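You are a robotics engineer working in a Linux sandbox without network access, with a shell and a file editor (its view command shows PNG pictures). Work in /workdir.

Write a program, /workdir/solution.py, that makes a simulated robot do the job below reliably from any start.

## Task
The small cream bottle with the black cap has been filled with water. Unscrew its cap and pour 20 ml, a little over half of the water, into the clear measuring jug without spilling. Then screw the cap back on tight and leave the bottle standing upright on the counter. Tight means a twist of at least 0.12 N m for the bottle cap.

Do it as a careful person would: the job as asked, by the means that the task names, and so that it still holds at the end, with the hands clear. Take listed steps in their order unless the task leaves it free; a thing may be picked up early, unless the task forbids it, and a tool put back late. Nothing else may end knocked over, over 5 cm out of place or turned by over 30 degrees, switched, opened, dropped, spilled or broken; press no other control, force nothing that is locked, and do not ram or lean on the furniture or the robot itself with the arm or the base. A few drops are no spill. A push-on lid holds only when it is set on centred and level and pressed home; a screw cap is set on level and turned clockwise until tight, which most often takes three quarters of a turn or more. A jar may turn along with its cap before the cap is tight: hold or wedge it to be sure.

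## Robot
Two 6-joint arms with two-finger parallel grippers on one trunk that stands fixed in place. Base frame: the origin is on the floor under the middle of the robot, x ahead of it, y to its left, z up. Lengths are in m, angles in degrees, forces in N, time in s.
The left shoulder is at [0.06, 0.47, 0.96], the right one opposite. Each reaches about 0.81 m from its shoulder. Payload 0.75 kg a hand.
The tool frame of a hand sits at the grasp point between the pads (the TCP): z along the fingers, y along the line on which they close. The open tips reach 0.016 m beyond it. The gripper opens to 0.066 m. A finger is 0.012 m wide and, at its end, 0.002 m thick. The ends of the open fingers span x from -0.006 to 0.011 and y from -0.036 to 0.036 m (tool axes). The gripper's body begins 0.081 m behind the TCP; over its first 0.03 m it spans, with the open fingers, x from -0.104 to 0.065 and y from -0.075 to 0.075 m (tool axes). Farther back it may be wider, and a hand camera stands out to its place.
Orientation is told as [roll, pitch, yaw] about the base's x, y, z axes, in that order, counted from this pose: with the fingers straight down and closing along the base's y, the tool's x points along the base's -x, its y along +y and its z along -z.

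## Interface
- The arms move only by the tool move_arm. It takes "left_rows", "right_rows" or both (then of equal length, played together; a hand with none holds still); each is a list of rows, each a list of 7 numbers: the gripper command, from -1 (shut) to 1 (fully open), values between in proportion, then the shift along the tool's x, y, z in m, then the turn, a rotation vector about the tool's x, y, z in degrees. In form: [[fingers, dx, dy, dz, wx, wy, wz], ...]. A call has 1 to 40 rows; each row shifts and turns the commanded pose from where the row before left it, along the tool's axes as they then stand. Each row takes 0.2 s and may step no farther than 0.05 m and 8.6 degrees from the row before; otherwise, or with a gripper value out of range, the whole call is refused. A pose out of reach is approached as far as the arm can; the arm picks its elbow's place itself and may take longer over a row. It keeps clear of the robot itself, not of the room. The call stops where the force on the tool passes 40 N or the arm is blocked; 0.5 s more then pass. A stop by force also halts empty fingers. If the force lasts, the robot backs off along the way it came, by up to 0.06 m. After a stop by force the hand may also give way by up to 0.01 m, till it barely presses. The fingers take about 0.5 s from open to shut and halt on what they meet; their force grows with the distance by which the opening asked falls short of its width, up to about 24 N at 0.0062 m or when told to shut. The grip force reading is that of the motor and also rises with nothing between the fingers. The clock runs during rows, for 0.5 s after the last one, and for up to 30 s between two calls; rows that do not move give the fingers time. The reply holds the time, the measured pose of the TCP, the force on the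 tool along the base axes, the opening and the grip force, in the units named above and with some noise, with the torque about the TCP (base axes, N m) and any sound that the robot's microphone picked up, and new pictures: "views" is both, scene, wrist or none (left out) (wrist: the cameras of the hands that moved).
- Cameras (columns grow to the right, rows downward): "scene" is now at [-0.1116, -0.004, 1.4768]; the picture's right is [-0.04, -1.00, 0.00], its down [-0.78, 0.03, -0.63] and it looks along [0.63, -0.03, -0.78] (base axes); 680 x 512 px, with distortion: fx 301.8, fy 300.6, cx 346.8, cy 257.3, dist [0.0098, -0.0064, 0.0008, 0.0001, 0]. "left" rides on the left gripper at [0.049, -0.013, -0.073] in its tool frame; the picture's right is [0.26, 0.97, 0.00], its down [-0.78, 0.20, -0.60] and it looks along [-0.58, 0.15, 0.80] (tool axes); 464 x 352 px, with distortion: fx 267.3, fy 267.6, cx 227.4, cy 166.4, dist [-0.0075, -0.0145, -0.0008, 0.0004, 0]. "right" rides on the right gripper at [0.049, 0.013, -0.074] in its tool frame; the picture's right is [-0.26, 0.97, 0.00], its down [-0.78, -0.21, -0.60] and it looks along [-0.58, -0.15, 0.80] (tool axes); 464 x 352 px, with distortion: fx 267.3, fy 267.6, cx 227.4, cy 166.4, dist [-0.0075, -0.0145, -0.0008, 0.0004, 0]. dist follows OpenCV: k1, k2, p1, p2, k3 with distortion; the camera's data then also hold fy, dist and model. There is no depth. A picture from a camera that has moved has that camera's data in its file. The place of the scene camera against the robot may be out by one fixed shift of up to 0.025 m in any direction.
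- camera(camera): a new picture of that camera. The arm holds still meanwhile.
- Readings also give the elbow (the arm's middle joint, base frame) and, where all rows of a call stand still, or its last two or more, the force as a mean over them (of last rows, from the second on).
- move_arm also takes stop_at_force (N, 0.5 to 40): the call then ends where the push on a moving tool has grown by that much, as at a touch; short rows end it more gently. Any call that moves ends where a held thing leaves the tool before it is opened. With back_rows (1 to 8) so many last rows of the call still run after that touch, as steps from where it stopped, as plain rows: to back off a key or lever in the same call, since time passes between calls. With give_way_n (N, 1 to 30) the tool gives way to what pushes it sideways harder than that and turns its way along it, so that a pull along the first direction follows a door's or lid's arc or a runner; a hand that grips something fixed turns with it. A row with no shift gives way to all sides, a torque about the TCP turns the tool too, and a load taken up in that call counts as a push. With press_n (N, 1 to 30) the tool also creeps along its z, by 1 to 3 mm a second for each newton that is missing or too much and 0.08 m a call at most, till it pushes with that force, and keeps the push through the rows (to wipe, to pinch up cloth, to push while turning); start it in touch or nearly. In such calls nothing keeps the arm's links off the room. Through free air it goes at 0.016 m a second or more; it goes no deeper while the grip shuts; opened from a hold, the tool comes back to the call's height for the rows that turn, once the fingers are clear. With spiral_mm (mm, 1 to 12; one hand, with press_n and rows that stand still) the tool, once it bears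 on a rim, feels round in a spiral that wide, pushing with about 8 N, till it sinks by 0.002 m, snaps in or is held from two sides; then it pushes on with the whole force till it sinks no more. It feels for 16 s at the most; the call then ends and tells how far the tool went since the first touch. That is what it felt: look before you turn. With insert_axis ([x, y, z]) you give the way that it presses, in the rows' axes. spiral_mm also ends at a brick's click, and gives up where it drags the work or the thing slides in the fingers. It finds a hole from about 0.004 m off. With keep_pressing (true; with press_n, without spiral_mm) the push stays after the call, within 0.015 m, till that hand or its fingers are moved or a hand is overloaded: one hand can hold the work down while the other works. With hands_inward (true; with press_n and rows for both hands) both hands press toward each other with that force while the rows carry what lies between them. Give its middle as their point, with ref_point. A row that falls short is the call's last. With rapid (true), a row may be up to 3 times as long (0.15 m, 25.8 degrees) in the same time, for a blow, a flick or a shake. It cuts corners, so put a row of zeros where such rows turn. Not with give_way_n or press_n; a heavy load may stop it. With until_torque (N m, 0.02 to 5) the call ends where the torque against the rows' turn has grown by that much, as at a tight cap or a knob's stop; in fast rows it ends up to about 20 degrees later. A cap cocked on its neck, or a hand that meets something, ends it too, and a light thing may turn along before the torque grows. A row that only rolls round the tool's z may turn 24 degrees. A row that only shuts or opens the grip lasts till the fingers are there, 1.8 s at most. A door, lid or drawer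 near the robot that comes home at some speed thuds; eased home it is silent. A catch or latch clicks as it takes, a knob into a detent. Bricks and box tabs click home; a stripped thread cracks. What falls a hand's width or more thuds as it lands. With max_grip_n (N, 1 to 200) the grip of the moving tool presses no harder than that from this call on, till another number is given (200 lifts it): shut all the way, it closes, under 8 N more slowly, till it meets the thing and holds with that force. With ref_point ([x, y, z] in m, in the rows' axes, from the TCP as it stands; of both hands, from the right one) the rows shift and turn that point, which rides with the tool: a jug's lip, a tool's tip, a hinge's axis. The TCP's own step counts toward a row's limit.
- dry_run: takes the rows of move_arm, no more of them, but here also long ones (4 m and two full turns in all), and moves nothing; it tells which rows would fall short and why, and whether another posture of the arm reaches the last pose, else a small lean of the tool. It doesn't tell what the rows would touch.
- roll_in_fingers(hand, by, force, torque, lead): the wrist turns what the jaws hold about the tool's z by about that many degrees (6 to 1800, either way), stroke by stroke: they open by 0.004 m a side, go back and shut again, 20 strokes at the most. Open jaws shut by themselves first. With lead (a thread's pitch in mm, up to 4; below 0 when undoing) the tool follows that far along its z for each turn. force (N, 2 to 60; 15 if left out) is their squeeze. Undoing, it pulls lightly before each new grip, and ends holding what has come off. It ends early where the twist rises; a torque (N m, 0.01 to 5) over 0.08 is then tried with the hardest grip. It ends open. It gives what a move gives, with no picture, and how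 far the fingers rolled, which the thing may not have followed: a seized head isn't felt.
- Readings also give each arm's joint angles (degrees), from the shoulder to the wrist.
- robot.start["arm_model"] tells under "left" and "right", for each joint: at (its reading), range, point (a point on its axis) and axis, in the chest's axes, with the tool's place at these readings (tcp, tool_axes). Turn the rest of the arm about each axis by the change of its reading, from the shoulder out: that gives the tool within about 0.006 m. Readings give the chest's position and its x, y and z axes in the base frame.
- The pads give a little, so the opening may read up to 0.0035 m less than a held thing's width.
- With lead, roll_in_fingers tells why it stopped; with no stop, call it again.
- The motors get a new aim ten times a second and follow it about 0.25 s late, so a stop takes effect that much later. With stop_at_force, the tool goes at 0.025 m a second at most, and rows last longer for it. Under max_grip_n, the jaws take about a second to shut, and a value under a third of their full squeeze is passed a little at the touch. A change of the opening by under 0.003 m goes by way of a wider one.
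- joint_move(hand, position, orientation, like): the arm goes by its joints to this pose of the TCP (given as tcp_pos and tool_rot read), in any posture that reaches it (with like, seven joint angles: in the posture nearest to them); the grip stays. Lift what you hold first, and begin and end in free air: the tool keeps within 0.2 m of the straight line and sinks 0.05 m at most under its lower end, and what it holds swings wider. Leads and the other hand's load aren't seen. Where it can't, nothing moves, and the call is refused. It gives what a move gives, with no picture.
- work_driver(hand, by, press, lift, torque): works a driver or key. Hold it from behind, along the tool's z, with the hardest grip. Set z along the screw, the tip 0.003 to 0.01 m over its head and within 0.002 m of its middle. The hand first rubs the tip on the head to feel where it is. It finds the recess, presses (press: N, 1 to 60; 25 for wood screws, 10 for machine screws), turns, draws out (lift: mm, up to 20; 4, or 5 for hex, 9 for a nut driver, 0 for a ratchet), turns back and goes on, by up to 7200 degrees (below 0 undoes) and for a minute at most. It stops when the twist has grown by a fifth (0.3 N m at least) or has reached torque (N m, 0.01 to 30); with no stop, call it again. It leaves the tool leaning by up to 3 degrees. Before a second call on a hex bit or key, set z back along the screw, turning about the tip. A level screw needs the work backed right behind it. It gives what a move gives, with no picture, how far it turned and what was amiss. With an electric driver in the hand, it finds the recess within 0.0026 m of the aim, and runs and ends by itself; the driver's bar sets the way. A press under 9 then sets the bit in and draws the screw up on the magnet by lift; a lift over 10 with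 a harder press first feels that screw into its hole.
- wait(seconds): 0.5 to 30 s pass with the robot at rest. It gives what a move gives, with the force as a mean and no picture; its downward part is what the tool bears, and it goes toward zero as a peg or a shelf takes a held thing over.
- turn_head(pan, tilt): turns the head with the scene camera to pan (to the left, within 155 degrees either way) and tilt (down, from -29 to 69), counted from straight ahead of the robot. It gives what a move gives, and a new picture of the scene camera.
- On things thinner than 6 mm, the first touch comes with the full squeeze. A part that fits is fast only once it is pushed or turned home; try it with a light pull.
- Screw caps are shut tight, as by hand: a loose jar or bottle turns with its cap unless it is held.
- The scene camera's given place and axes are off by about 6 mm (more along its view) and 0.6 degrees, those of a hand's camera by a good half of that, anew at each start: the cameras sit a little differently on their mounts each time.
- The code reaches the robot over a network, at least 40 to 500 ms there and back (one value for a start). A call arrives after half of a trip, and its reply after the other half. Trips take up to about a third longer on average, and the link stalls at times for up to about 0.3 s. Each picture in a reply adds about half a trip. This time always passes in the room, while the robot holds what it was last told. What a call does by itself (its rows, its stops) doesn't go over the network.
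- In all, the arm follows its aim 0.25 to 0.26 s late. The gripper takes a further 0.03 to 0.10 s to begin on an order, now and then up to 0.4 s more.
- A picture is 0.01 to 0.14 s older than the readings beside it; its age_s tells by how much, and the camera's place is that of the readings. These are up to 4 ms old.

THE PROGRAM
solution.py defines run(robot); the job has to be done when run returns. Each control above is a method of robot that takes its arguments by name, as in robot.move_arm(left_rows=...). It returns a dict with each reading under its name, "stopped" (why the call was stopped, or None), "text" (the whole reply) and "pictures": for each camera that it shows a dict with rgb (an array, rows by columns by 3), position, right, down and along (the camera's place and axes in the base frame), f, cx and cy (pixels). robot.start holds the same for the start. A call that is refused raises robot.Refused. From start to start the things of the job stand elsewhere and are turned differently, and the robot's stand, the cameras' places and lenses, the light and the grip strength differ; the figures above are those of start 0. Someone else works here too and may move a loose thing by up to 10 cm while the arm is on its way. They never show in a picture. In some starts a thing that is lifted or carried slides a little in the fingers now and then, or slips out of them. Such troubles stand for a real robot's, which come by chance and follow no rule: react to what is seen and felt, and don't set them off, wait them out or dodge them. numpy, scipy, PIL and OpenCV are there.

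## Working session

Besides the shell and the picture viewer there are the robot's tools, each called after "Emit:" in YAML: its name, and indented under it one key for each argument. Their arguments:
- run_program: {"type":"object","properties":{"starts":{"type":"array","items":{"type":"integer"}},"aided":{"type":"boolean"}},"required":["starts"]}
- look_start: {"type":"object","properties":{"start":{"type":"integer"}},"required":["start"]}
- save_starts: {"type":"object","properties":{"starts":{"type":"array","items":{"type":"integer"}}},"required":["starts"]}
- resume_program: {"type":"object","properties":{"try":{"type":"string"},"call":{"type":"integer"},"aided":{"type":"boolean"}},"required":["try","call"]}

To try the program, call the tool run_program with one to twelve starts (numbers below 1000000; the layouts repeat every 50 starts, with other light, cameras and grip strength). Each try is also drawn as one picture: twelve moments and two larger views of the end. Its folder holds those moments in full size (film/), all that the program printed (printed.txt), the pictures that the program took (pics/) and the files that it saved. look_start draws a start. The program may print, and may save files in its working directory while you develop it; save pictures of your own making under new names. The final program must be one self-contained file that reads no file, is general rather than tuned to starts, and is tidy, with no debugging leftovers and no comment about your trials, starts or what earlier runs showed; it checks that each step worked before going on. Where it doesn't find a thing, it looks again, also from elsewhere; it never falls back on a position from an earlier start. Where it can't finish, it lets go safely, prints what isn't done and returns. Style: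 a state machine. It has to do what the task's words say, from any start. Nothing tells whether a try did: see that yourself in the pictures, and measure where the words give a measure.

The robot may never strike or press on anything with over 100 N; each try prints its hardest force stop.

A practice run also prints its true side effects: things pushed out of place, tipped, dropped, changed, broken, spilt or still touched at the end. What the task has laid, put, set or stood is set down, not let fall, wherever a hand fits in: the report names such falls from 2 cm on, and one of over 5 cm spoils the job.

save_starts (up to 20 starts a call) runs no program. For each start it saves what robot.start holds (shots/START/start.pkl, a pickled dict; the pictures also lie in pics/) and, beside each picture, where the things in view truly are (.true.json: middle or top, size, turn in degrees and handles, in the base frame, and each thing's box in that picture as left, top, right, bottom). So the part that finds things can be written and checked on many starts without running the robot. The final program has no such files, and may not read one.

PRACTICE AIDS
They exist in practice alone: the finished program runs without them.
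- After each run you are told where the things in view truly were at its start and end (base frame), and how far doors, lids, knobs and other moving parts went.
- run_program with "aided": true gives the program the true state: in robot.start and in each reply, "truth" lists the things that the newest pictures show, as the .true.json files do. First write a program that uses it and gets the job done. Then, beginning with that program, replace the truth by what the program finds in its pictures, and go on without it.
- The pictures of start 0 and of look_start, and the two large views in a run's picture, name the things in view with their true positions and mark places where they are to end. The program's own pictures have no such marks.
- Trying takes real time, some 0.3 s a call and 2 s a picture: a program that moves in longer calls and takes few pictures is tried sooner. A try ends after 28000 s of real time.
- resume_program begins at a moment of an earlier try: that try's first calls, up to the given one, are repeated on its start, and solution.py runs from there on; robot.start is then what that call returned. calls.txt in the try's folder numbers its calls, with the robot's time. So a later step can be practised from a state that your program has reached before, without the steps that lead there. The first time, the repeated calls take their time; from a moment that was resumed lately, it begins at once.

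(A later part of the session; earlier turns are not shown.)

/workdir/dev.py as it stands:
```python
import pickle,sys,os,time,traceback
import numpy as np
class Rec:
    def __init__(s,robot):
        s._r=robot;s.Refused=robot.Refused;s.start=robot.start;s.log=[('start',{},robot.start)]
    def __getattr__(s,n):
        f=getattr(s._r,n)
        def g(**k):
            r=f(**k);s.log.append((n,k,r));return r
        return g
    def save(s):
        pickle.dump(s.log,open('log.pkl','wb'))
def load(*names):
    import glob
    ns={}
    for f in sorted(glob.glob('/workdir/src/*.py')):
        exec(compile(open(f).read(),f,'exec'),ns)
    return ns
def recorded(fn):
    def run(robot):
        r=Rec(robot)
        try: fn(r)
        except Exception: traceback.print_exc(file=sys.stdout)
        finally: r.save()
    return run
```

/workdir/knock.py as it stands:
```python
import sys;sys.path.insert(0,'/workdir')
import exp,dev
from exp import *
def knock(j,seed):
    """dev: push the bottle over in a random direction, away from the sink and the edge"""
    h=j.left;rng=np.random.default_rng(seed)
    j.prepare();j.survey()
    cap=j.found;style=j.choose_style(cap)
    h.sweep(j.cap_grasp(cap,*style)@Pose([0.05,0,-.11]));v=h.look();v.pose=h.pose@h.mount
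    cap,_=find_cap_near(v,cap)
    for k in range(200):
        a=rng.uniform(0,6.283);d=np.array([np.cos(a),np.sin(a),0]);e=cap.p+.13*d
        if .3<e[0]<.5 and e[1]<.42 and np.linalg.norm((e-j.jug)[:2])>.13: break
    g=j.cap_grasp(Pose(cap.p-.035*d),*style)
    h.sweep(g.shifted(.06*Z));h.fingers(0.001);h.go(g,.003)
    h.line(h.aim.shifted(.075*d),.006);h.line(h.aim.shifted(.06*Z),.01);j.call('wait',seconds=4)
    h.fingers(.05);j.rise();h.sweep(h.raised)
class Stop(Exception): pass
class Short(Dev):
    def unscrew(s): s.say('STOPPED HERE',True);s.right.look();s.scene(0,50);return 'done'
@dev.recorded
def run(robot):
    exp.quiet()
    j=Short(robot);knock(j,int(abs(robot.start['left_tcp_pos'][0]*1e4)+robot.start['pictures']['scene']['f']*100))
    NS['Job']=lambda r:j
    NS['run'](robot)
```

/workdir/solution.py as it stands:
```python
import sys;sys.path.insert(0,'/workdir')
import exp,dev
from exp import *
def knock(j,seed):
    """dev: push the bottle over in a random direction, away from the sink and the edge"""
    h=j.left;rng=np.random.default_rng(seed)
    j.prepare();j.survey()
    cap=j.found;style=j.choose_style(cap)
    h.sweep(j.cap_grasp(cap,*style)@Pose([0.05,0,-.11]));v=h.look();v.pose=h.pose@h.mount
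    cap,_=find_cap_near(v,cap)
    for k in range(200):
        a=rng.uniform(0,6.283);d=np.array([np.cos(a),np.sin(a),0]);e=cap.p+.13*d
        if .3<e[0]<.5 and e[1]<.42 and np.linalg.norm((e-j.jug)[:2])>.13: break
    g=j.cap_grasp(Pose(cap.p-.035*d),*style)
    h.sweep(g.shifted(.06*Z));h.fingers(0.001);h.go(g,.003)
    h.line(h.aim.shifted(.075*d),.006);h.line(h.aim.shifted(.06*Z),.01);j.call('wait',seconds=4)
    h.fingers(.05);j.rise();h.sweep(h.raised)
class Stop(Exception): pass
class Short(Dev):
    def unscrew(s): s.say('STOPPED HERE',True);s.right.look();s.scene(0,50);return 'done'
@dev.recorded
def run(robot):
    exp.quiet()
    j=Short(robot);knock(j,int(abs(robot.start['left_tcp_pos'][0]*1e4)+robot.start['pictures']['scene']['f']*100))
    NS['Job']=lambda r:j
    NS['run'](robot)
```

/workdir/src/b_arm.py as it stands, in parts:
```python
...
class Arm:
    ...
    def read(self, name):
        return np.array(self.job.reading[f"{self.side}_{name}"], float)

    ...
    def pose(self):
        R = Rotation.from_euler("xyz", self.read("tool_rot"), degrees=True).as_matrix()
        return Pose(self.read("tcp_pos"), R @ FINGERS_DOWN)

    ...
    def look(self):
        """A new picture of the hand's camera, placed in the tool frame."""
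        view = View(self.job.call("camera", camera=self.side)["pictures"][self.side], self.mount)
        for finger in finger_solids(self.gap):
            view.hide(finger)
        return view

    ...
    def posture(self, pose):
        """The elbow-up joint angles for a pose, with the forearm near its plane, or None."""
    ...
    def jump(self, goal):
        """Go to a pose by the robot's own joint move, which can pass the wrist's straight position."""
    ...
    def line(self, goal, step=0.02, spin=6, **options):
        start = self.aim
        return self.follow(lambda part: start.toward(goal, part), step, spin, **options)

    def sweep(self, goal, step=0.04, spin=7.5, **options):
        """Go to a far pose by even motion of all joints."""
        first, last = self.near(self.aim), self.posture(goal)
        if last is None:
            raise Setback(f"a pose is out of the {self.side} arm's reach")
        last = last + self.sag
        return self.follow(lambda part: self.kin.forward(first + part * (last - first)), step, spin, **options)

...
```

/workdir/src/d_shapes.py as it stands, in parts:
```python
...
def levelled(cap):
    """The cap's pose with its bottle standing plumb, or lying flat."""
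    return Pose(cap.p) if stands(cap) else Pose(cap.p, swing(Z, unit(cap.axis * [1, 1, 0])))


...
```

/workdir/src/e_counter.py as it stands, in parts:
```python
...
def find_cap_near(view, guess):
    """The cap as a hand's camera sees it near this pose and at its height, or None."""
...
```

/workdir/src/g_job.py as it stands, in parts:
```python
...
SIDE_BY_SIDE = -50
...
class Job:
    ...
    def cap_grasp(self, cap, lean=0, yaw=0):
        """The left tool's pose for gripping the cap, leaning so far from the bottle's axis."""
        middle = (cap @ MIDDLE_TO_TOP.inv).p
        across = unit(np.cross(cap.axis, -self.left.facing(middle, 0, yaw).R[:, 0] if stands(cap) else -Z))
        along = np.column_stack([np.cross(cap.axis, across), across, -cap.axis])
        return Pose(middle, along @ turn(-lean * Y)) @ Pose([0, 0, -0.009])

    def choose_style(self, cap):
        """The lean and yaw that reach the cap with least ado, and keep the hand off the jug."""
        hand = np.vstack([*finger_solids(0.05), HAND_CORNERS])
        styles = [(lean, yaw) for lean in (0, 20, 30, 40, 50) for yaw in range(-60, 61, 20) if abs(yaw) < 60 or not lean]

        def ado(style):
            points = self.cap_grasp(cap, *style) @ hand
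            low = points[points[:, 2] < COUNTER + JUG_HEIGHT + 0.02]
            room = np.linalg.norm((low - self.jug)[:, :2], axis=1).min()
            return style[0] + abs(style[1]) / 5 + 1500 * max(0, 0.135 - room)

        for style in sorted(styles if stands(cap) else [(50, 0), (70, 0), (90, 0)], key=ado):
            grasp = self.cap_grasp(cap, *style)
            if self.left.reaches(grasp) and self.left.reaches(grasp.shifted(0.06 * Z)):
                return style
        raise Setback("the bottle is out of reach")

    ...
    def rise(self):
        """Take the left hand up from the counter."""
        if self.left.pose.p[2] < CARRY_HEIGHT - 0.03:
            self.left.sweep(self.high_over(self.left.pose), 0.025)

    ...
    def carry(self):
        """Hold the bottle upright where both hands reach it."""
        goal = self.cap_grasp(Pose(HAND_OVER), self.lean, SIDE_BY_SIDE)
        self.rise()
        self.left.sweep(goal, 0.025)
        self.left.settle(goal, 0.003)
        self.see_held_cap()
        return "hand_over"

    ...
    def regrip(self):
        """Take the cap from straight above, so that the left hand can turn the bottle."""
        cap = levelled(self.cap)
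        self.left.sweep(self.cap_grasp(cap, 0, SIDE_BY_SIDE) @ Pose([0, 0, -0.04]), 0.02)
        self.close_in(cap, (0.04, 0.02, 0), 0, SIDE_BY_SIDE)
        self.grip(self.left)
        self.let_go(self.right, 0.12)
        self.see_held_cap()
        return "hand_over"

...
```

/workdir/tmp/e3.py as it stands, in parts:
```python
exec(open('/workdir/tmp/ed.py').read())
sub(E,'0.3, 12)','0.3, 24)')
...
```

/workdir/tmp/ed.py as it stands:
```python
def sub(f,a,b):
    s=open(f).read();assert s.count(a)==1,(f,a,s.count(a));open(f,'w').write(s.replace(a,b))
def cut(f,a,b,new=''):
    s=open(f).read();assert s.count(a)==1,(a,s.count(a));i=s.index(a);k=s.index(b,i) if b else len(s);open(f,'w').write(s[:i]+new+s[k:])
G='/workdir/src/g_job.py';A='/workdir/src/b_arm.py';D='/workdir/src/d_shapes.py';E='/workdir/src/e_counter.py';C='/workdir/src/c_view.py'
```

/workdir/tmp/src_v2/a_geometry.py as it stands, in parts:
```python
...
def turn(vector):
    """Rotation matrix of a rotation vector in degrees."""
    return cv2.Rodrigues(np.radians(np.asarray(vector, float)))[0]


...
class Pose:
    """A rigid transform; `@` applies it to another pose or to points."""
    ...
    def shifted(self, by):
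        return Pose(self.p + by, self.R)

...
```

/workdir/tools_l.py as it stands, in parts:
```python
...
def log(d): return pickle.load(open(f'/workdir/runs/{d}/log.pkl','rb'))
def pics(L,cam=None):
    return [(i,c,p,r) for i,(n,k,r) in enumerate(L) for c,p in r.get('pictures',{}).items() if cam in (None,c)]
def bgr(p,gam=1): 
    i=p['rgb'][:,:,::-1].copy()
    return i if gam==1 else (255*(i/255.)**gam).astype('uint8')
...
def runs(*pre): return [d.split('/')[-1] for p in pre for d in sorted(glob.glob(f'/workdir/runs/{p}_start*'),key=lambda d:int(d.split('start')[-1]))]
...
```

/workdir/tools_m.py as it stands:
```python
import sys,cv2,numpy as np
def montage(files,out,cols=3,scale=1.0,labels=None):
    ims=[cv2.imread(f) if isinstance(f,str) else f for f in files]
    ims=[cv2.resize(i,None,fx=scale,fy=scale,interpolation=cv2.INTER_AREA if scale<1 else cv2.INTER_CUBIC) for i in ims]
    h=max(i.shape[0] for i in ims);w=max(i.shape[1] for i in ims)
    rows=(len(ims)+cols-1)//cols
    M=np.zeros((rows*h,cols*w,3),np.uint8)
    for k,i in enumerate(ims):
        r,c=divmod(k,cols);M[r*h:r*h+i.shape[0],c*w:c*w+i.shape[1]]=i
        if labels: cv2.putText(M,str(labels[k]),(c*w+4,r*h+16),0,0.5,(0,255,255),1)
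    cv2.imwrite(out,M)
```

```bash
cd /workdir; for d in runs/032_*; do echo $d; grep -v " cap \[\| jug \| side " $d/out.txt | tail -n +2 | cut -c1-130 | head -24; done
```

```text
runs/032_start100
Traceback (most recent call last):
  File "/workdir/dev.py", line 22, in run
    try: fn(r)
         ~~^^^
  File "solution.py", line 24, in run
    j=Short(robot);knock(j,int(abs(robot.start['left_tcp_pos'][0]*1e4)+robot.start['pictures']['scene']['f']*100))
                   ~~~~~^^^^^^^^^^^^^^^^^^^^^^^^^^^^^^^^^^^^^^^^^^^^^^^^^^^^^^^^^^^^^^^^^^^^^^^^^^^^^^^^^^^^^^^^^^
  File "solution.py", line 10, in knock
    cap,_=find_cap_near(v,cap)
    ^^^^^
TypeError: cannot unpack non-iterable Pose object
runs/032_start101
Traceback (most recent call last):
  File "/workdir/dev.py", line 22, in run
    try: fn(r)
         ~~^^^
  File "solution.py", line 24, in run
    j=Short(robot);knock(j,int(abs(robot.start['left_tcp_pos'][0]*1e4)+robot.start['pictures']['scene']['f']*100))
                   ~~~~~^^^^^^^^^^^^^^^^^^^^^^^^^^^^^^^^^^^^^^^^^^^^^^^^^^^^^^^^^^^^^^^^^^^^^^^^^^^^^^^^^^^^^^^^^^
  File "solution.py", line 10, in knock
    cap,_=find_cap_near(v,cap)
    ^^^^^
TypeError: cannot unpack non-iterable Pose object
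runs/032_start102
Traceback (most recent call last):
  File "/workdir/dev.py", line 22, in run
    try: fn(r)
         ~~^^^
  File "solution.py", line 24, in run
    j=Short(robot);knock(j,int(abs(robot.start['left_tcp_pos'][0]*1e4)+robot.start['pictures']['scene']['f']*100))
                   ~~~~~^^^^^^^^^^^^^^^^^^^^^^^^^^^^^^^^^^^^^^^^^^^^^^^^^^^^^^^^^^^^^^^^^^^^^^^^^^^^^^^^^^^^^^^^^^
  File "solution.py", line 10, in knock
    cap,_=find_cap_near(v,cap)
    ^^^^^
TypeError: cannot unpack non-iterable Pose object
runs/032_start103
Traceback (most recent call last):
  File "/workdir/dev.py", line 22, in run
    try: fn(r)
         ~~^^^
  File "solution.py", line 24, in run
    j=Short(robot);knock(j,int(abs(robot.start['left_tcp_pos'][0]*1e4)+robot.start['pictures']['scene']['f']*100))
                   ~~~~~^^^^^^^^^^^^^^^^^^^^^^^^^^^^^^^^^^^^^^^^^^^^^^^^^^^^^^^^^^^^^^^^^^^^^^^^^^^^^^^^^^^^^^^^^^
  File "solution.py", line 10, in knock
    cap,_=find_cap_near(v,cap)
    ^^^^^
TypeError: cannot unpack non-iterable Pose object
runs/032_start104
Traceback (most recent call last):
  File "/workdir/dev.py", line 22, in run
    try: fn(r)
         ~~^^^
  File "solution.py", line 24, in run
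    j=Short(robot);knock(j,int(abs(robot.start['left_tcp_pos'][0]*1e4)+robot.start['pictures']['scene']['f']*100))
                   ~~~~~^^^^^^^^^^^^^^^^^^^^^^^^^^^^^^^^^^^^^^^^^^^^^^^^^^^^^^^^^^^^^^^^^^^^^^^^^^^^^^^^^^^^^^^^^^
  File "solution.py", line 10, in knock
    cap,_=find_cap_near(v,cap)
    ^^^^^
TypeError: cannot unpack non-iterable Pose object
runs/032_start106
Traceback (most recent call last):
  File "/workdir/dev.py", line 22, in run
    try: fn(r)
         ~~^^^
  File "solution.py", line 24, in run
    j=Short(robot);knock(j,int(abs(robot.start['left_tcp_pos'][0]*1e4)+robot.start['pictures']['scene']['f']*100))
                   ~~~~~^^^^^^^^^^^^^^^^^^^^^^^^^^^^^^^^^^^^^^^^^^^^^^^^^^^^^^^^^^^^^^^^^^^^^^^^^^^^^^^^^^^^^^^^^^
  File "solution.py", line 10, in knock
    cap,_=find_cap_near(v,cap)
    ^^^^^
TypeError: cannot unpack non-iterable Pose object
runs/032_start108
Traceback (most recent call last):
  File "/workdir/dev.py", line 22, in run
    try: fn(r)
         ~~^^^
  File "solution.py", line 24, in run
    j=Short(robot);knock(j,int(abs(robot.start['left_tcp_pos'][0]*1e4)+robot.start['pictures']['scene']['f']*100))
                   ~~~~~^^^^^^^^^^^^^^^^^^^^^^^^^^^^^^^^^^^^^^^^^^^^^^^^^^^^^^^^^^^^^^^^^^^^^^^^^^^^^^^^^^^^^^^^^^
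  File "solution.py", line 10, in knock
    cap,_=find_cap_near(v,cap)
    ^^^^^
TypeError: cannot unpack non-iterable Pose object
runs/032_start110
Traceback (most recent call last):
  File "/workdir/dev.py", line 22, in run
    try: fn(r)
         ~~^^^
  File "solution.py", line 24, in run
    j=Short(robot);knock(j,int(abs(robot.start['left_tcp_pos'][0]*1e4)+robot.start['pictures']['scene']['f']*100))
                   ~~~~~^^^^^^^^^^^^^^^^^^^^^^^^^^^^^^^^^^^^^^^^^^^^^^^^^^^^^^^^^^^^^^^^^^^^^^^^^^^^^^^^^^^^^^^^^^
  File "solution.py", line 10, in knock
    cap,_=find_cap_near(v,cap)
    ^^^^^
TypeError: cannot unpack non-iterable Pose object
```

```bash
cd /workdir; python - <<'E'
s=open('/workdir/knock.py').read()
s=s.replace("""    h.sweep(j.cap_grasp(cap,*style)@Pose([0.05,0,-.11]));v=h.look();v.pose=h.pose@h.mount
    cap,_=find_cap_near(v,cap)
""","")
open('/workdir/knock.py','w').write(s)
E
cat > tmp/x.py <<'E'
from tools_l import *
Lg=log('031_start100')
class R_:
    start=Lg[0][2]
j=Job(R_)
print(j.left.kin.limits.T)
for lean in (50,70,90):
  for yaw in (-50,-35,-20,0):
    g=j.cap_grasp(Pose(HAND_OVER),lean,yaw);print(lean,yaw,j.left.posture(g))
# coverage of lying poses
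j.jug=np.array([.4,-.3,.8])
for p in ((.3,.25),(.4,.15),(.48,.1),(.35,0.02)):
    o=[]
    for h in range(0,360,30):
        cap=Pose([*p,.8155],turn(h*Z)@turn(90*Y))
        try: o.append(j.choose_style(cap)[0])
        except Setback: o.append(None)
    print(p,o)
E
./py tmp/x.py
```

```text
[[-175. -104.    2. -175. -105. -175.]
 [ 175.   70.  178.  175.  126.  175.]]
50 -50 [ 26.501 -13.472 106.158  49.436  76.972 -82.475]
50 -35 [ 30.139 -20.681 112.616  45.45   63.689 -68.544]
50 -20 [ 37.285 -26.429 117.11   34.229  50.279 -47.335]
50 0 [ 51.689 -29.671 119.389   0.012  40.335  -0.065]
70 -50 None
70 -35 None
70 -20 None
70 0 [ 51.687 -36.198 135.481   0.059  10.77   -0.112]
90 -50 None
90 -35 [ 19.771 -17.911 137.09  -78.311 -69.967  58.713]
90 -20 [ 28.547 -27.527 144.492 -64.243 -49.412  53.348]
90 0 [ 51.686 -34.055 148.554  -0.032 -24.445  -0.021]
(0.3, 0.25) [50, 50, 50, 50, 70, 70, 70, 50, 50, 50, 50, 50]
(0.4, 0.15) [50, 50, 50, 50, 70, 70, 50, 50, 50, 50, 70, 70]
(0.48, 0.1) [90, 90, 50, 50, 50, 50, 50, 50, 90, 90, 90, 90]
(0.35, 0.02) [90, 50, 50, 50, 50, 50, 50, 50, 70, 90, 90, 90]
```

```bash
cd /workdir; cat > tmp/x.py <<'E'
from tools_l import *
for d in runs('022','028'):
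    Lg=log(d);J=np.array([[r['right_joint angles'][5],r['left_joint angles'][5]] for n,k,r in Lg[7:] if 'right_joint angles' in r]);print(d[-2:],J[:,0].max(),J[:,1].min(),end=' | ')
E
./py tmp/x.py
cat > tmp/e4.py <<'E'
exec(open('/workdir/tmp/ed.py').read())
sub(A,'''        last = last + self.sag
''','''        if first[4] * last[4] < 0:
            return self.jump(goal)
        last = last + self.sag
''')
sub(G,'self.lean, SIDE_BY_SIDE)\n        self.rise()','self.lean, SIDE_BY_SIDE if self.lean < 90 else 0)\n        self.rise()')
sub(G,'[(50, 0), (70, 0), (90, 0)]','[(50, 0), (90, 0)]')
sub(G,'''        cap = levelled(self.cap)
        self.left.sweep(''','''        cap = levelled(self.cap)
        self.left.line(self.left.aim.shifted(0.03 * Z), 0.01)
        self.left.sweep(''')
E
python tmp/e4.py; cp knock.py solution.py
```

```text
15 -16.6 58.2 | 16 -21.3 55.2 | 17 -19.5 52.6 | 18 -19.2 60.1 | 19 -20.1 59.6 | 20 -18.1 50.2 | 21 -17.5 62.5 | 22 -19.5 56.6 | 23 -19.5 63.6 | 24 -19.5 55.8 | 25 -20.2 72.6 | 26 -18.4 54.0 | 27 -21.8 72.3 | 28 -22.2 53.1 | 29 -19.4 66.9 | 53 -19.9 48.0 | 54 -18.0 64.3 | 55 -20.5 42.1 | 56 -17.0 58.5 | 57 -15.4 60.7 | 59 -22.2 59.8 | 61 -21.4 40.2 | 62 -16.4 47.3 | 64 -20.5 54.7 | 
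```

Emit:
run_program:
  starts: [101,102,103,104,106,108,110]
  aided: true

```text
start 101: the program ran to its end; ended at 285 s after 144 calls; force stops 0; side effects: gel tipped; picture: runs/033_start101/film.png
truly, at the start (base frame, m): shower gel bottle middle [0.475, 0.162, 0.845], turned -165.0 degrees; measuring jug middle [0.378, -0.26, 0.872], turned 55.0 degrees; bottle cap middle [0.475, 0.162, 0.886], turned -165.0 degrees
truly, at the end (base frame, m): shower gel bottle middle [0.451, 0.213, 0.816], turned -155.0 degrees; measuring jug middle [0.378, -0.26, 0.872], turned 55.0 degrees; cleaning cloth middle [0.686, -0.296, 0.818]; round tray middle [0.692, -0.295, 0.815], turned -90.0 degrees; bottle cap middle [0.433, 0.25, 0.815], turned -155.0 degrees
truly, parts that move: basin stopper slides from 0 (shut) to 13 (open) mm: 13 at the start, 13 to 13 on the way, 13 at the end; top drawer slides from 0 (shut) to 380 (open) mm: 0 at the start, 0 to 0 on the way, 0 at the end

start 102: the program ran to its end; ended at 639 s after 350 calls; force stops 0; side effects: gel is still touched; picture: runs/033_start102/film.png
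truly, at the start (base frame, m): shower gel bottle middle [0.311, 0.356, 0.845], turned -132.0 degrees; measuring jug middle [0.398, -0.151, 0.872], turned 75.0 degrees; bottle cap middle [0.311, 0.356, 0.886], turned -132.0 degrees
truly, at the end (base frame, m): shower gel bottle middle [0.281, 0.193, 1.064], turned -166.0 degrees; measuring jug middle [0.398, -0.151, 0.872], turned 75.0 degrees; bottle cap middle [0.278, 0.186, 1.104], turned -166.0 degrees
truly, parts that move: top drawer slides from 0 (shut) to 380 (open) mm: 0 at the start, 0 to 0 on the way, 0 at the end; left cupboard door turns from 0 (shut) to 100 (open) degrees: 0 at the start, 0 to 0 on the way, 0 at the end

start 103: the program ran to its end; ended at 244 s after 123 calls; force stops 0; side effects: gel is still touched; picture: runs/033_start103/film.png
truly, at the start (base frame, m): shower gel bottle middle [0.477, 0.129, 0.845], turned -114.0 degrees; measuring jug middle [0.36, -0.007, 0.872], turned 134.0 degrees; bottle cap middle [0.477, 0.129, 0.886], turned -114.0 degrees
truly, at the end (base frame, m): shower gel bottle middle [0.283, 0.19, 1.065], turned 152.0 degrees; measuring jug middle [0.36, -0.007, 0.872], turned 134.0 degrees; bottle cap middle [0.281, 0.186, 1.106], turned 152.0 degrees
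truly, parts that move: basin stopper slides from 0 (shut) to 13 (open) mm: 13 at the start, 13 to 13 on the way, 13 at the end; top drawer slides from 0 (shut) to 380 (open) mm: 0 at the start, 0 to 0 on the way, 0 at the end

start 104: the program ran to its end; ended at 348 s after 169 calls; force stops 0; side effects: gel tipped; gel/cap is still touched; picture: runs/033_start104/film.png
truly, at the start (base frame, m): shower gel bottle middle [0.418, 0.109, 0.845], turned 123.0 degrees; measuring jug middle [0.406, -0.043, 0.872], turned 109.0 degrees; bottle cap middle [0.418, 0.109, 0.886], turned 123.0 degrees
truly, at the end (base frame, m): shower gel bottle middle [0.309, 0.214, 0.858], turned 42.0 degrees; measuring jug middle [0.406, -0.043, 0.872], turned 109.0 degrees; bottle cap middle [0.333, 0.181, 0.857], turned 42.0 degrees; cleaning cloth middle [0.686, -0.245, 0.818]; round tray middle [0.692, -0.245, 0.815], turned -90.0 degrees
truly, parts that move: left cupboard door turns from 0 (shut) to 100 (open) degrees: 0 at the start, 0 to 0 on the way, 0 at the end
/workdir/src/g_job.py:308: UserWarning: Gimbal lock detected. Setting third angle to zero since it is not possible to uniquely determine all angles.
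  self.left.sweep(goal, 0.025)

start 106: the program ran to its end; ended at 334 s after 184 calls; force stops 0; side effects: gel is still touched; picture: runs/033_start106/film.png
truly, at the start (base frame, m): shower gel bottle middle [0.328, 0.206, 0.845], turned -133.0 degrees; measuring jug middle [0.414, 0.003, 0.872], turned 154.0 degrees; bottle cap middle [0.328, 0.206, 0.886], turned -133.0 degrees
truly, at the end (base frame, m): shower gel bottle middle [0.277, 0.19, 1.081], turned 167.0 degrees; measuring jug middle [0.414, 0.003, 0.872], turned 154.0 degrees; bottle cap middle [0.277, 0.196, 1.122], turned 167.0 degrees
truly, parts that move: top drawer slides from 0 (shut) to 380 (open) mm: 0 at the start, 0 to 0 on the way, 0 at the end; left cupboard door turns from 0 (shut) to 100 (open) degrees: 0 at the start, 0 to 0 on the way, 0 at the end

start 108: the program ran to its end; ended at 331 s after 175 calls; force stops 0; side effects: gel tipped; gel/cap is still touched; picture: runs/033_start108/film.png
truly, at the start (base frame, m): shower gel bottle middle [0.358, 0.046, 0.845], turned -62.0 degrees; measuring jug middle [0.378, -0.153, 0.872], turned 144.0 degrees; bottle cap middle [0.358, 0.046, 0.886], turned -62.0 degrees
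truly, at the end (base frame, m): shower gel bottle middle [0.334, 0.082, 0.853], turned -142.0 degrees; measuring jug middle [0.378, -0.153, 0.872], turned 144.0 degrees; bottle cap middle [0.359, 0.05, 0.855], turned -142.0 degrees; cleaning cloth middle [0.686, -0.245, 0.818]; round tray middle [0.692, -0.245, 0.815], turned -90.0 degrees
truly, parts that move: towel ring turns from 0 (shut) to 100 (open) degrees: 0 at the start, 0 to 0 on the way, 0 at the end; basin stopper slides from 0 (shut) to 13 (open) mm: 13 at the start, 13 to 13 on the way, 13 at the end
/workdir/src/g_job.py:308: UserWarning: Gimbal lock detected. Setting third angle to zero since it is not possible to uniquely determine all angles.
  self.left.sweep(goal, 0.025)

start 110: the program ran to its end; ended at 201 s after 87 calls; force stops 0; side effects: gel tipped; picture: runs/033_start110/film.png
truly, at the start (base frame, m): shower gel bottle middle [0.531, 0.101, 0.845], turned 20.0 degrees; measuring jug middle [0.421, -0.288, 0.872], turned -143.0 degrees; bottle cap middle [0.531, 0.101, 0.886], turned 20.0 degrees
truly, at the end (base frame, m): shower gel bottle middle [0.504, 0.051, 0.816], turned -29.0 degrees; measuring jug middle [0.421, -0.288, 0.872], turned -143.0 degrees; cleaning cloth middle [0.736, -0.295, 0.818]; round tray middle [0.742, -0.295, 0.815], turned -90.0 degrees
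truly, parts that move: basin stopper slides from 0 (shut) to 13 (open) mm: 13 at the start, 13 to 13 on the way, 13 at the end
```

```bash
cd /workdir; for d in runs/033_*; do echo $d; grep -v " cap \[\| jug \| side " $d/out.txt | tail -n +2 | cut -c1-130 | head -24; done
```

```text
runs/033_start101
27 == survey t 57.1 ([0.451 0.213 0.816] 90 -155)
29 bottle None None
31 bottle [409.0 221.6 815.5][-0.669 0.743 0.000] [429.3 262.9 807.6][-0.471 0.882 0.024]
31 == pick_up t 66.7 ([0.451 0.213 0.816] 90 -155)
32 style (90 0)
Setback in pick_up: the cap is not where it should be.
42 == recover t 86.0 ([0.451 0.213 0.816] 90 -155)
44 recover False False t 88.8 ([0.451 0.213 0.816] 90 -155)
49 == survey t 100.9 ([0.451 0.213 0.816] 90 -155)
51 bottle None None
53 bottle [409.0 221.6 815.5][-0.669 0.743 0.000] [429.2 262.7 807.3][-0.481 0.876 0.029]
53 == pick_up t 109.5 ([0.451 0.213 0.816] 90 -155)
54 style (90 0)
Setback in pick_up: the cap is not where it should be.
63 == recover t 127.3 ([0.451 0.213 0.816] 90 -155)
65 recover False False t 130.1 ([0.451 0.213 0.816] 90 -155)
70 == survey t 142.1 ([0.451 0.213 0.816] 90 -155)
72 bottle None None
74 bottle [407.0 221.6 815.5][-0.669 0.743 0.000] [430.1 262.9 806.6][-0.478 0.878 0.033]
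74 == pick_up t 151.7 ([0.451 0.213 0.816] 90 -155)
75 style (90 0)
Setback in pick_up: the cap is not where it should be.
89 == recover t 175.0 ([0.451 0.213 0.816] 90 -155)
91 recover False False t 177.8 ([0.451 0.213 0.816] 90 -155)
runs/033_start102
27 == survey t 63.4 ([0.329 0.303 0.816] 90 -161)
29 bottle None None
31 bottle [351.8 283.5 815.5][0.500 -0.866 0.000] [344.6 252.6 809.1][0.431 -0.900 0.070]
31 == pick_up t 74.5 ([0.329 0.303 0.816] 90 -161)
32 style (50 0)
45 gap 0.0225
47 == carry t 105.0 ([0.326 0.305 0.858] 91 -164)
51 == hand_over t 116.2 ([0.287 0.187 1.067] 6 -167)
Setback in hand_over: the right camera does not see the cap.
55 == recover t 126.4 ([0.287 0.187 1.067] 6 -167)
57 recover True False t 131.6 ([0.287 0.187 1.067] 6 -167)
61 == carry t 143.3 ([0.287 0.187 1.067] 6 -167)
64 == hand_over t 146.9 ([0.289 0.186 1.067] 6 -167)
83 gap 0.0001
Setback in hand_over: the right hand missed its grip.
84 == recover t 186.2 ([0.291 0.191 1.066] 10 -166)
86 recover True False t 189.7 ([0.291 0.191 1.066] 10 -166)
90 == carry t 202.8 ([0.291 0.190 1.066] 10 -167)
94 == hand_over t 207.7 ([0.287 0.189 1.065] 10 -167)
Setback in hand_over: the right camera does not see the cap.
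98 == recover t 217.5 ([0.287 0.189 1.064] 10 -167)
100 recover True False t 222.8 ([0.287 0.189 1.064] 10 -167)
104 == carry t 234.4 ([0.287 0.189 1.064] 10 -167)
108 == hand_over t 239.5 ([0.288 0.191 1.065] 10 -167)
runs/033_start103
27 == survey t 66.0 ([0.467 0.184 0.816] 90 -170)
29 bottle None None
31 bottle [462.0 247.5 815.5][0.000 1.000 0.000] [456.8 225.6 813.5][-0.169 0.983 -0.065]
31 == pick_up t 77.3 ([0.467 0.184 0.816] 90 -170)
32 style (50 0)
48 gap 0.0222
50 == carry t 113.2 ([0.464 0.187 0.849] 89 -167)
55 == hand_over t 127.4 ([0.284 0.191 1.066] 6 45)
71 gap 0.0239
74 == regrip t 163.1 ([0.284 0.191 1.064] 6 46)
88 gap 0.0223
92 == hand_over t 191.9 ([0.283 0.191 1.065] 6 46)
112 window -56.44
118 gap 0.0267
121 == unscrew t 241.3 ([0.283 0.190 1.065] 6 152)
121 STOPPED HERE t 241.3 l [0.276 0.185 1.150] 0.0506 r [0.282 0.193 1.060] 0.0267 (shower  [0.283 0.190 1.065] 6 152) (measuri [0
123 == done t 243.2 ([0.283 0.190 1.065] 7 152)
Not done: pouring 20 ml, screwing the cap on tight, standing the bottle on the counter.
runs/033_start104
27 == survey t 60.0 ([0.397 0.161 0.816] 90 -158)
29 bottle None None
31 bottle [378.4 223.3 815.5][-0.208 0.978 0.000] [381.3 200.6 811.6][-0.423 0.905 -0.041]
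31 == pick_up t 70.8 ([0.397 0.161 0.816] 90 -158)
32 style (90 0)
48 gap 0.0213
Setback in pick_up: the cap is not where it should be.
50 == recover t 103.6 ([0.391 0.164 0.851] 88 -165)
52 recover True False t 107.0 ([0.392 0.164 0.853] 89 -164)
52 == carry t 107.0 ([0.392 0.164 0.853] 89 -164)
Setback in carry: joint_move was refused: it found no way there; nothing moved.
53 == recover t 110.6 ([0.395 0.164 1.060] 87 -168)
55 recover True False t 113.7 ([0.395 0.164 1.062] 88 -167)
55 == carry t 113.7 ([0.395 0.164 1.062] 88 -167)
Setback in carry: joint_move was refused: it found no way there; nothing moved.
55 == recover t 113.7 ([0.395 0.164 1.062] 88 -167)
57 recover True False t 117.1 ([0.395 0.164 1.063] 88 -167)
57 == carry t 117.1 ([0.395 0.164 1.063] 88 -167)
Setback in carry: joint_move was refused: it found no way there; nothing moved.
57 == recover t 117.1 ([0.395 0.164 1.063] 88 -167)
59 recover True False t 120.4 ([0.395 0.164 1.064] 88 -166)
59 == carry t 120.4 ([0.395 0.164 1.064] 88 -166)
Setback in carry: joint_move was refused: it found no way there; nothing moved.
59 == recover t 120.4 ([0.395 0.164 1.064] 88 -166)
runs/033_start106
27 == survey t 58.3 ([0.371 0.243 0.816] 90 -48)
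29 bottle None None
31 bottle [409.6 293.0 815.5][0.743 0.669 0.000] [413.8 276.9 813.6][0.735 0.670 0.107]
31 == pick_up t 68.5 ([0.371 0.243 0.816] 90 -48)
32 style (50 0)
45 gap 0.0224
46 move_arm STOP stopped in row 10 (left hand): the held thing left the tool; the commanded pose is now the measured one
Setback in pick_up: the left arm was stopped: stopped in row 10 (left hand): the held thing left the tool; the commanded pose is n
46 == recover t 94.0 ([0.368 0.242 0.816] 90 -46)
48 recover False False t 97.1 ([0.368 0.242 0.816] 90 -46)
53 == survey t 108.8 ([0.368 0.242 0.816] 90 -46)
55 bottle None None
57 bottle [405.0 293.6 815.5][0.669 0.743 0.000] [410.0 277.3 814.2][0.702 0.706 0.099]
57 == pick_up t 118.0 ([0.368 0.242 0.816] 90 -46)
58 style (50 0)
75 gap 0.0225
77 == carry t 148.7 ([0.363 0.243 0.856] 91 -40)
81 == hand_over t 159.8 ([0.288 0.186 1.083] 6 91)
104 gap 0.0001
Setback in hand_over: the right hand missed its grip.
105 == recover t 204.5 ([0.288 0.186 1.083] 6 90)
107 recover True False t 207.5 ([0.288 0.186 1.083] 6 90)
111 == carry t 218.7 ([0.288 0.186 1.083] 6 90)
114 == hand_over t 221.4 ([0.288 0.185 1.081] 6 90)
runs/033_start108
27 == survey t 57.1 ([0.412 0.062 0.816] 90 -73)
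29 bottle None None
31 bottle [457.1 88.3 815.5][0.951 0.309 0.000] [455.0 82.9 811.6][0.958 0.286 -0.017]
31 == pick_up t 68.6 ([0.412 0.062 0.816] 90 -73)
32 style (90 0)
51 gap 0.0223
Setback in pick_up: the cap is not where it should be.
53 == recover t 100.3 ([0.409 0.065 0.848] 91 -72)
55 recover True False t 103.2 ([0.409 0.065 0.849] 91 -72)
55 == carry t 103.2 ([0.409 0.065 0.849] 91 -72)
Setback in carry: joint_move was refused: it found no way there; nothing moved.
56 == recover t 106.7 ([0.355 0.121 1.058] 91 -71)
58 recover True False t 109.5 ([0.355 0.121 1.060] 91 -71)
58 == carry t 109.5 ([0.355 0.121 1.060] 91 -71)
Setback in carry: joint_move was refused: it found no way there; nothing moved.
58 == recover t 109.5 ([0.355 0.121 1.060] 91 -71)
60 recover True False t 112.4 ([0.355 0.121 1.061] 91 -71)
60 == carry t 112.4 ([0.355 0.121 1.061] 91 -71)
Setback in carry: joint_move was refused: it found no way there; nothing moved.
60 == recover t 112.4 ([0.355 0.121 1.061] 91 -71)
62 recover True False t 115.2 ([0.354 0.121 1.062] 91 -71)
62 == carry t 115.2 ([0.354 0.121 1.062] 91 -71)
Setback in carry: joint_move was refused: it found no way there; nothing moved.
62 == recover t 115.2 ([0.354 0.121 1.062] 91 -71)
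runs/033_start110
27 == survey t 57.2 ([0.504 0.051 0.816] 90 -29)
29 bottle None None
31 bottle [466.3 -2.5 815.5][-0.500 -0.866 0.000] [483.5 13.6 808.5][-0.475 -0.879 0.052]
31 == pick_up t 67.5 ([0.504 0.051 0.816] 90 -29)
Setback in pick_up: the bottle is out of reach.
32 == recover t 70.7 ([0.504 0.051 0.816] 90 -29)
34 recover False False t 74.3 ([0.504 0.051 0.816] 90 -29)
39 == survey t 85.8 ([0.504 0.051 0.816] 90 -29)
41 bottle None None
43 bottle [466.3 -2.5 815.5][-0.500 -0.866 0.000] [483.2 14.6 808.4][-0.442 -0.897 0.018]
43 == pick_up t 96.0 ([0.504 0.051 0.816] 90 -29)
Setback in pick_up: the bottle is out of reach.
44 == recover t 98.8 ([0.504 0.051 0.816] 90 -29)
46 recover False False t 102.6 ([0.504 0.051 0.816] 90 -29)
51 == survey t 114.1 ([0.504 0.051 0.816] 90 -29)
53 bottle None None
55 bottle [466.3 -2.5 815.5][-0.500 -0.866 0.000] [483.7 14.4 808.7][-0.446 -0.895 0.026]
55 == pick_up t 124.3 ([0.504 0.051 0.816] 90 -29)
Setback in pick_up: the bottle is out of reach.
56 == recover t 127.3 ([0.504 0.051 0.816] 90 -29)
58 recover False False t 130.9 ([0.504 0.051 0.816] 90 -29)
63 == survey t 142.5 ([0.504 0.051 0.816] 90 -29)
65 bottle None None
67 bottle [466.3 -2.5 815.5][-0.500 -0.866 0.000] [484.0 14.0 807.9][-0.456 -0.889 0.037]
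```

```bash
cd /workdir; grep " cap \[\| side " runs/033_start101/out.txt | head -3;  grep " cap \[\| side \|gap" runs/033_start102/out.txt | head -14; grep " cap \[\| side \|gap" runs/033_start106/out.txt | sed -n 5,14p; cat > tmp/x.py <<'E'
from tools_l import *
ims=[];lab=[]
for d,lo,hi in (('033_start101',33,42),('033_start104',48,50),('033_start102',51,83),('033_start106',81,104)):
    Lg=log(d)
    for i,c,p,r in pics(Lg):
        if lo<=i<=hi and c!='scene': ims.append(bgr(p,.6));lab.append(f'{d[-3:]} {i} {c}')
montage(ims,'tmp/a.png',4,1,lab)
E
./py tmp/x.py
```

```text
37 cap [-6.0 2.9 74.6][-0.999 -0.033 -0.016] 0.5667
42 cap [-5.0 -2.3 37.1][-1.000 -0.002 0.001] 0.5444
59 cap [-7.8 2.8 75.3][-0.998 -0.051 -0.046] 0.5889
36 cap [4.5 -6.1 76.0][-0.772 -0.041 -0.634] 0.9111
40 cap [-4.7 3.4 33.8][-0.768 -0.014 -0.640] 0.9111
44 cap [-6.0 2.3 1.3][-0.752 0.000 -0.659] 0.5667
45 gap 0.0225
47 cap [-6.1 -0.1 3.6][-0.762 -0.035 -0.647] 1
51 cap [-6.4 -0.1 4.2][-0.762 -0.031 -0.647] 0.7692
64 cap [-6.3 -0.0 3.8][-0.766 -0.024 -0.643] 0.7308
68 side [-76.8 32.2 93.6][-1.000 -0.003 -0.018] 0.5862
72 side [-56.9 3.3 83.4][-1.000 0.012 -0.000] 0.5882
76 side [-56.0 1.2 47.8][-1.000 0.005 -0.005] 0.07692
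83 gap 0.0001
94 cap [-7.0 0.5 5.4][-0.829 -0.007 -0.560] 0.7736
108 cap [-7.0 0.5 5.8][-0.843 -0.002 -0.538] 0.8077
112 side [-51.6 33.6 129.8][-0.995 0.071 -0.077] 0.6623
63 cap [-7.4 9.4 86.4][-0.731 -0.020 -0.682] 0.8111
67 cap [-2.2 -1.9 31.0][-0.730 -0.012 -0.684] 0.7556
74 cap [-4.2 -1.4 3.3][-0.740 -0.010 -0.672] 0.6667
75 gap 0.0225
77 cap [-4.0 0.4 3.9][-0.733 0.017 -0.680] 0.9455
81 cap [-4.1 0.3 4.3][-0.729 0.022 -0.684] 0.6964
92 side [-75.9 17.1 78.2][-1.000 0.019 -0.022] 0.6667
96 side [-60.6 4.0 83.3][-0.999 0.026 -0.022] 0.4872
100 side [-52.0 5.6 52.0][-0.999 0.015 -0.028] 0.3889
104 gap 0.0001
```

View /workdir/tmp/a.png

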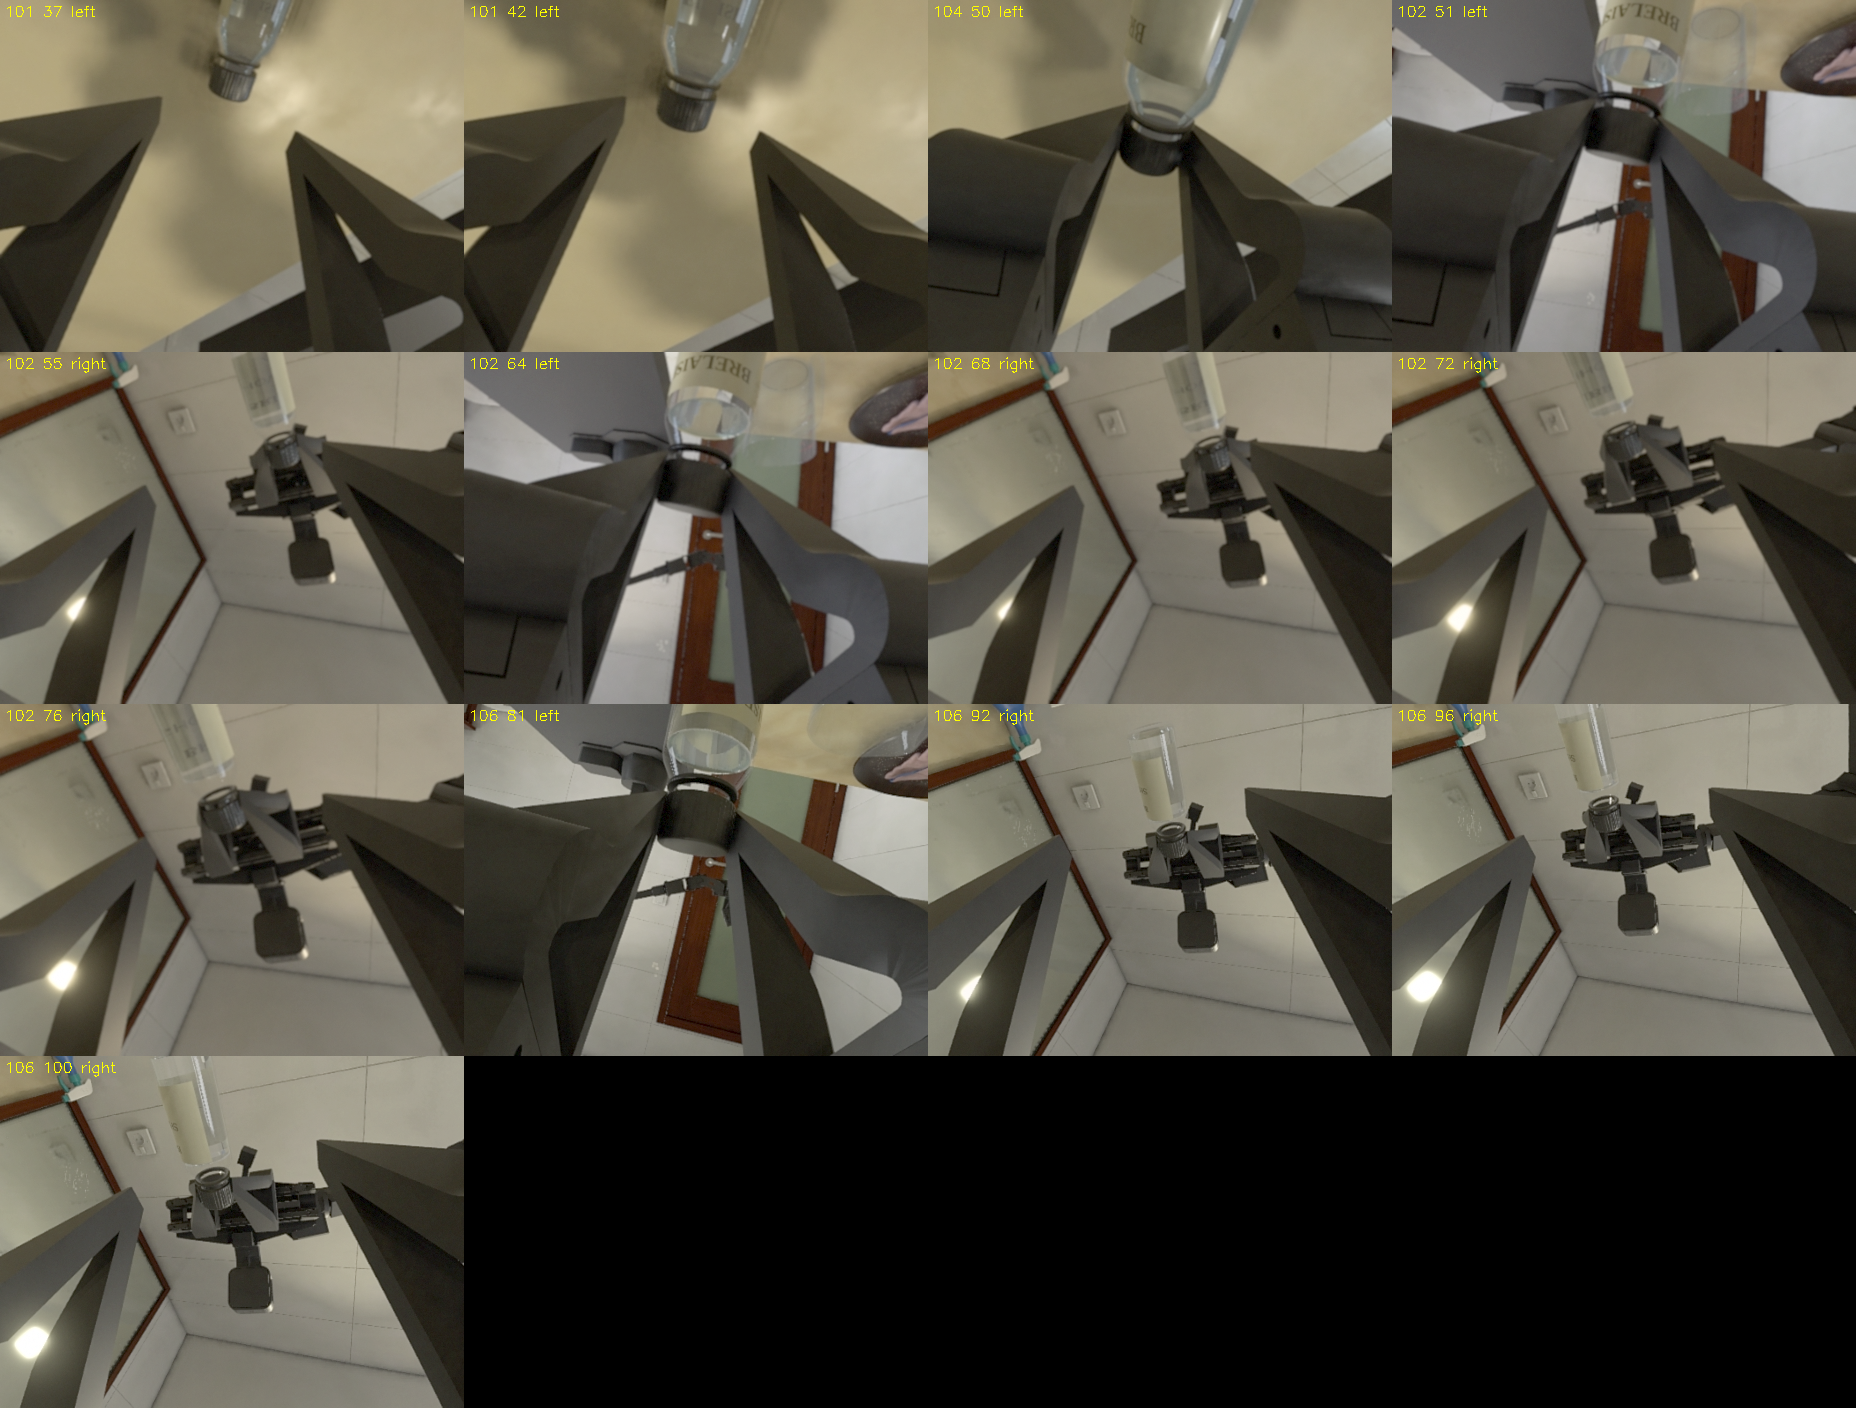

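```bash
cd /workdir; for d in runs/021* runs/022* runs/027* runs/028*; do s=$(grep -m1 style $d/out.txt | cut -d' ' -f3-); if [ "$s" != "(0 0)" ]; then echo $d $s $(grep " side " $d/out.txt | head -3 | awk '{print $NF}' | tr '\n' ' '); fi; done; echo; for d in runs/022* runs/028*; do s=$(grep -m1 style $d/out.txt | cut -d' ' -f3-); if [ "$s" == "(0 0)" ]; then echo -n $(grep " side " $d/out.txt | head -3 | awk '{print $NF}' | tr '\n' ' ') "| "; fi; done
```

```text
runs/021_start12 (20 0) 0.9853 0.9394 0.96
runs/021_start3 (0 60) 0.9452 1 1
runs/022_start20 (20 0) 1 1 0.96
runs/022_start24 (20 -20) 0.962 0.9655 0.8846
runs/027_start60 (20 0) 0.9524 0.9444 1
runs/028_start28 (20 0) 0.9077 1 1
runs/028_start53 (30 -40) 0.9221 0.9722 0.8286
runs/028_start54 (0 -40) 0.9571 0.973 1
runs/028_start55 (30 0) 0.9296 0.68 0.1667
runs/028_start61 (20 0) 1 0.9667 0.36
runs/028_start62 (20 0) 0.9744 1 1

0.8857 0.8684 0.8621 | 1 1 0.9677 | 0.9706 1 0.8519 | 0.9718 0.925 0.931 | 0.9818 0.8824 0.8519 | 0.9655 0.9706 0.9259 | 1 0.9643 0.9231 | 1 1 1 | 0.9649 0.9118 0.7917 | 1 1 0.963 | 1 1 1 | 0.9315 0.9 0.7778 | 0.9828 0.9815 1 | 1 0.9655 0.8276 | 0.9714 1 1 | 1 1 1 | 
```

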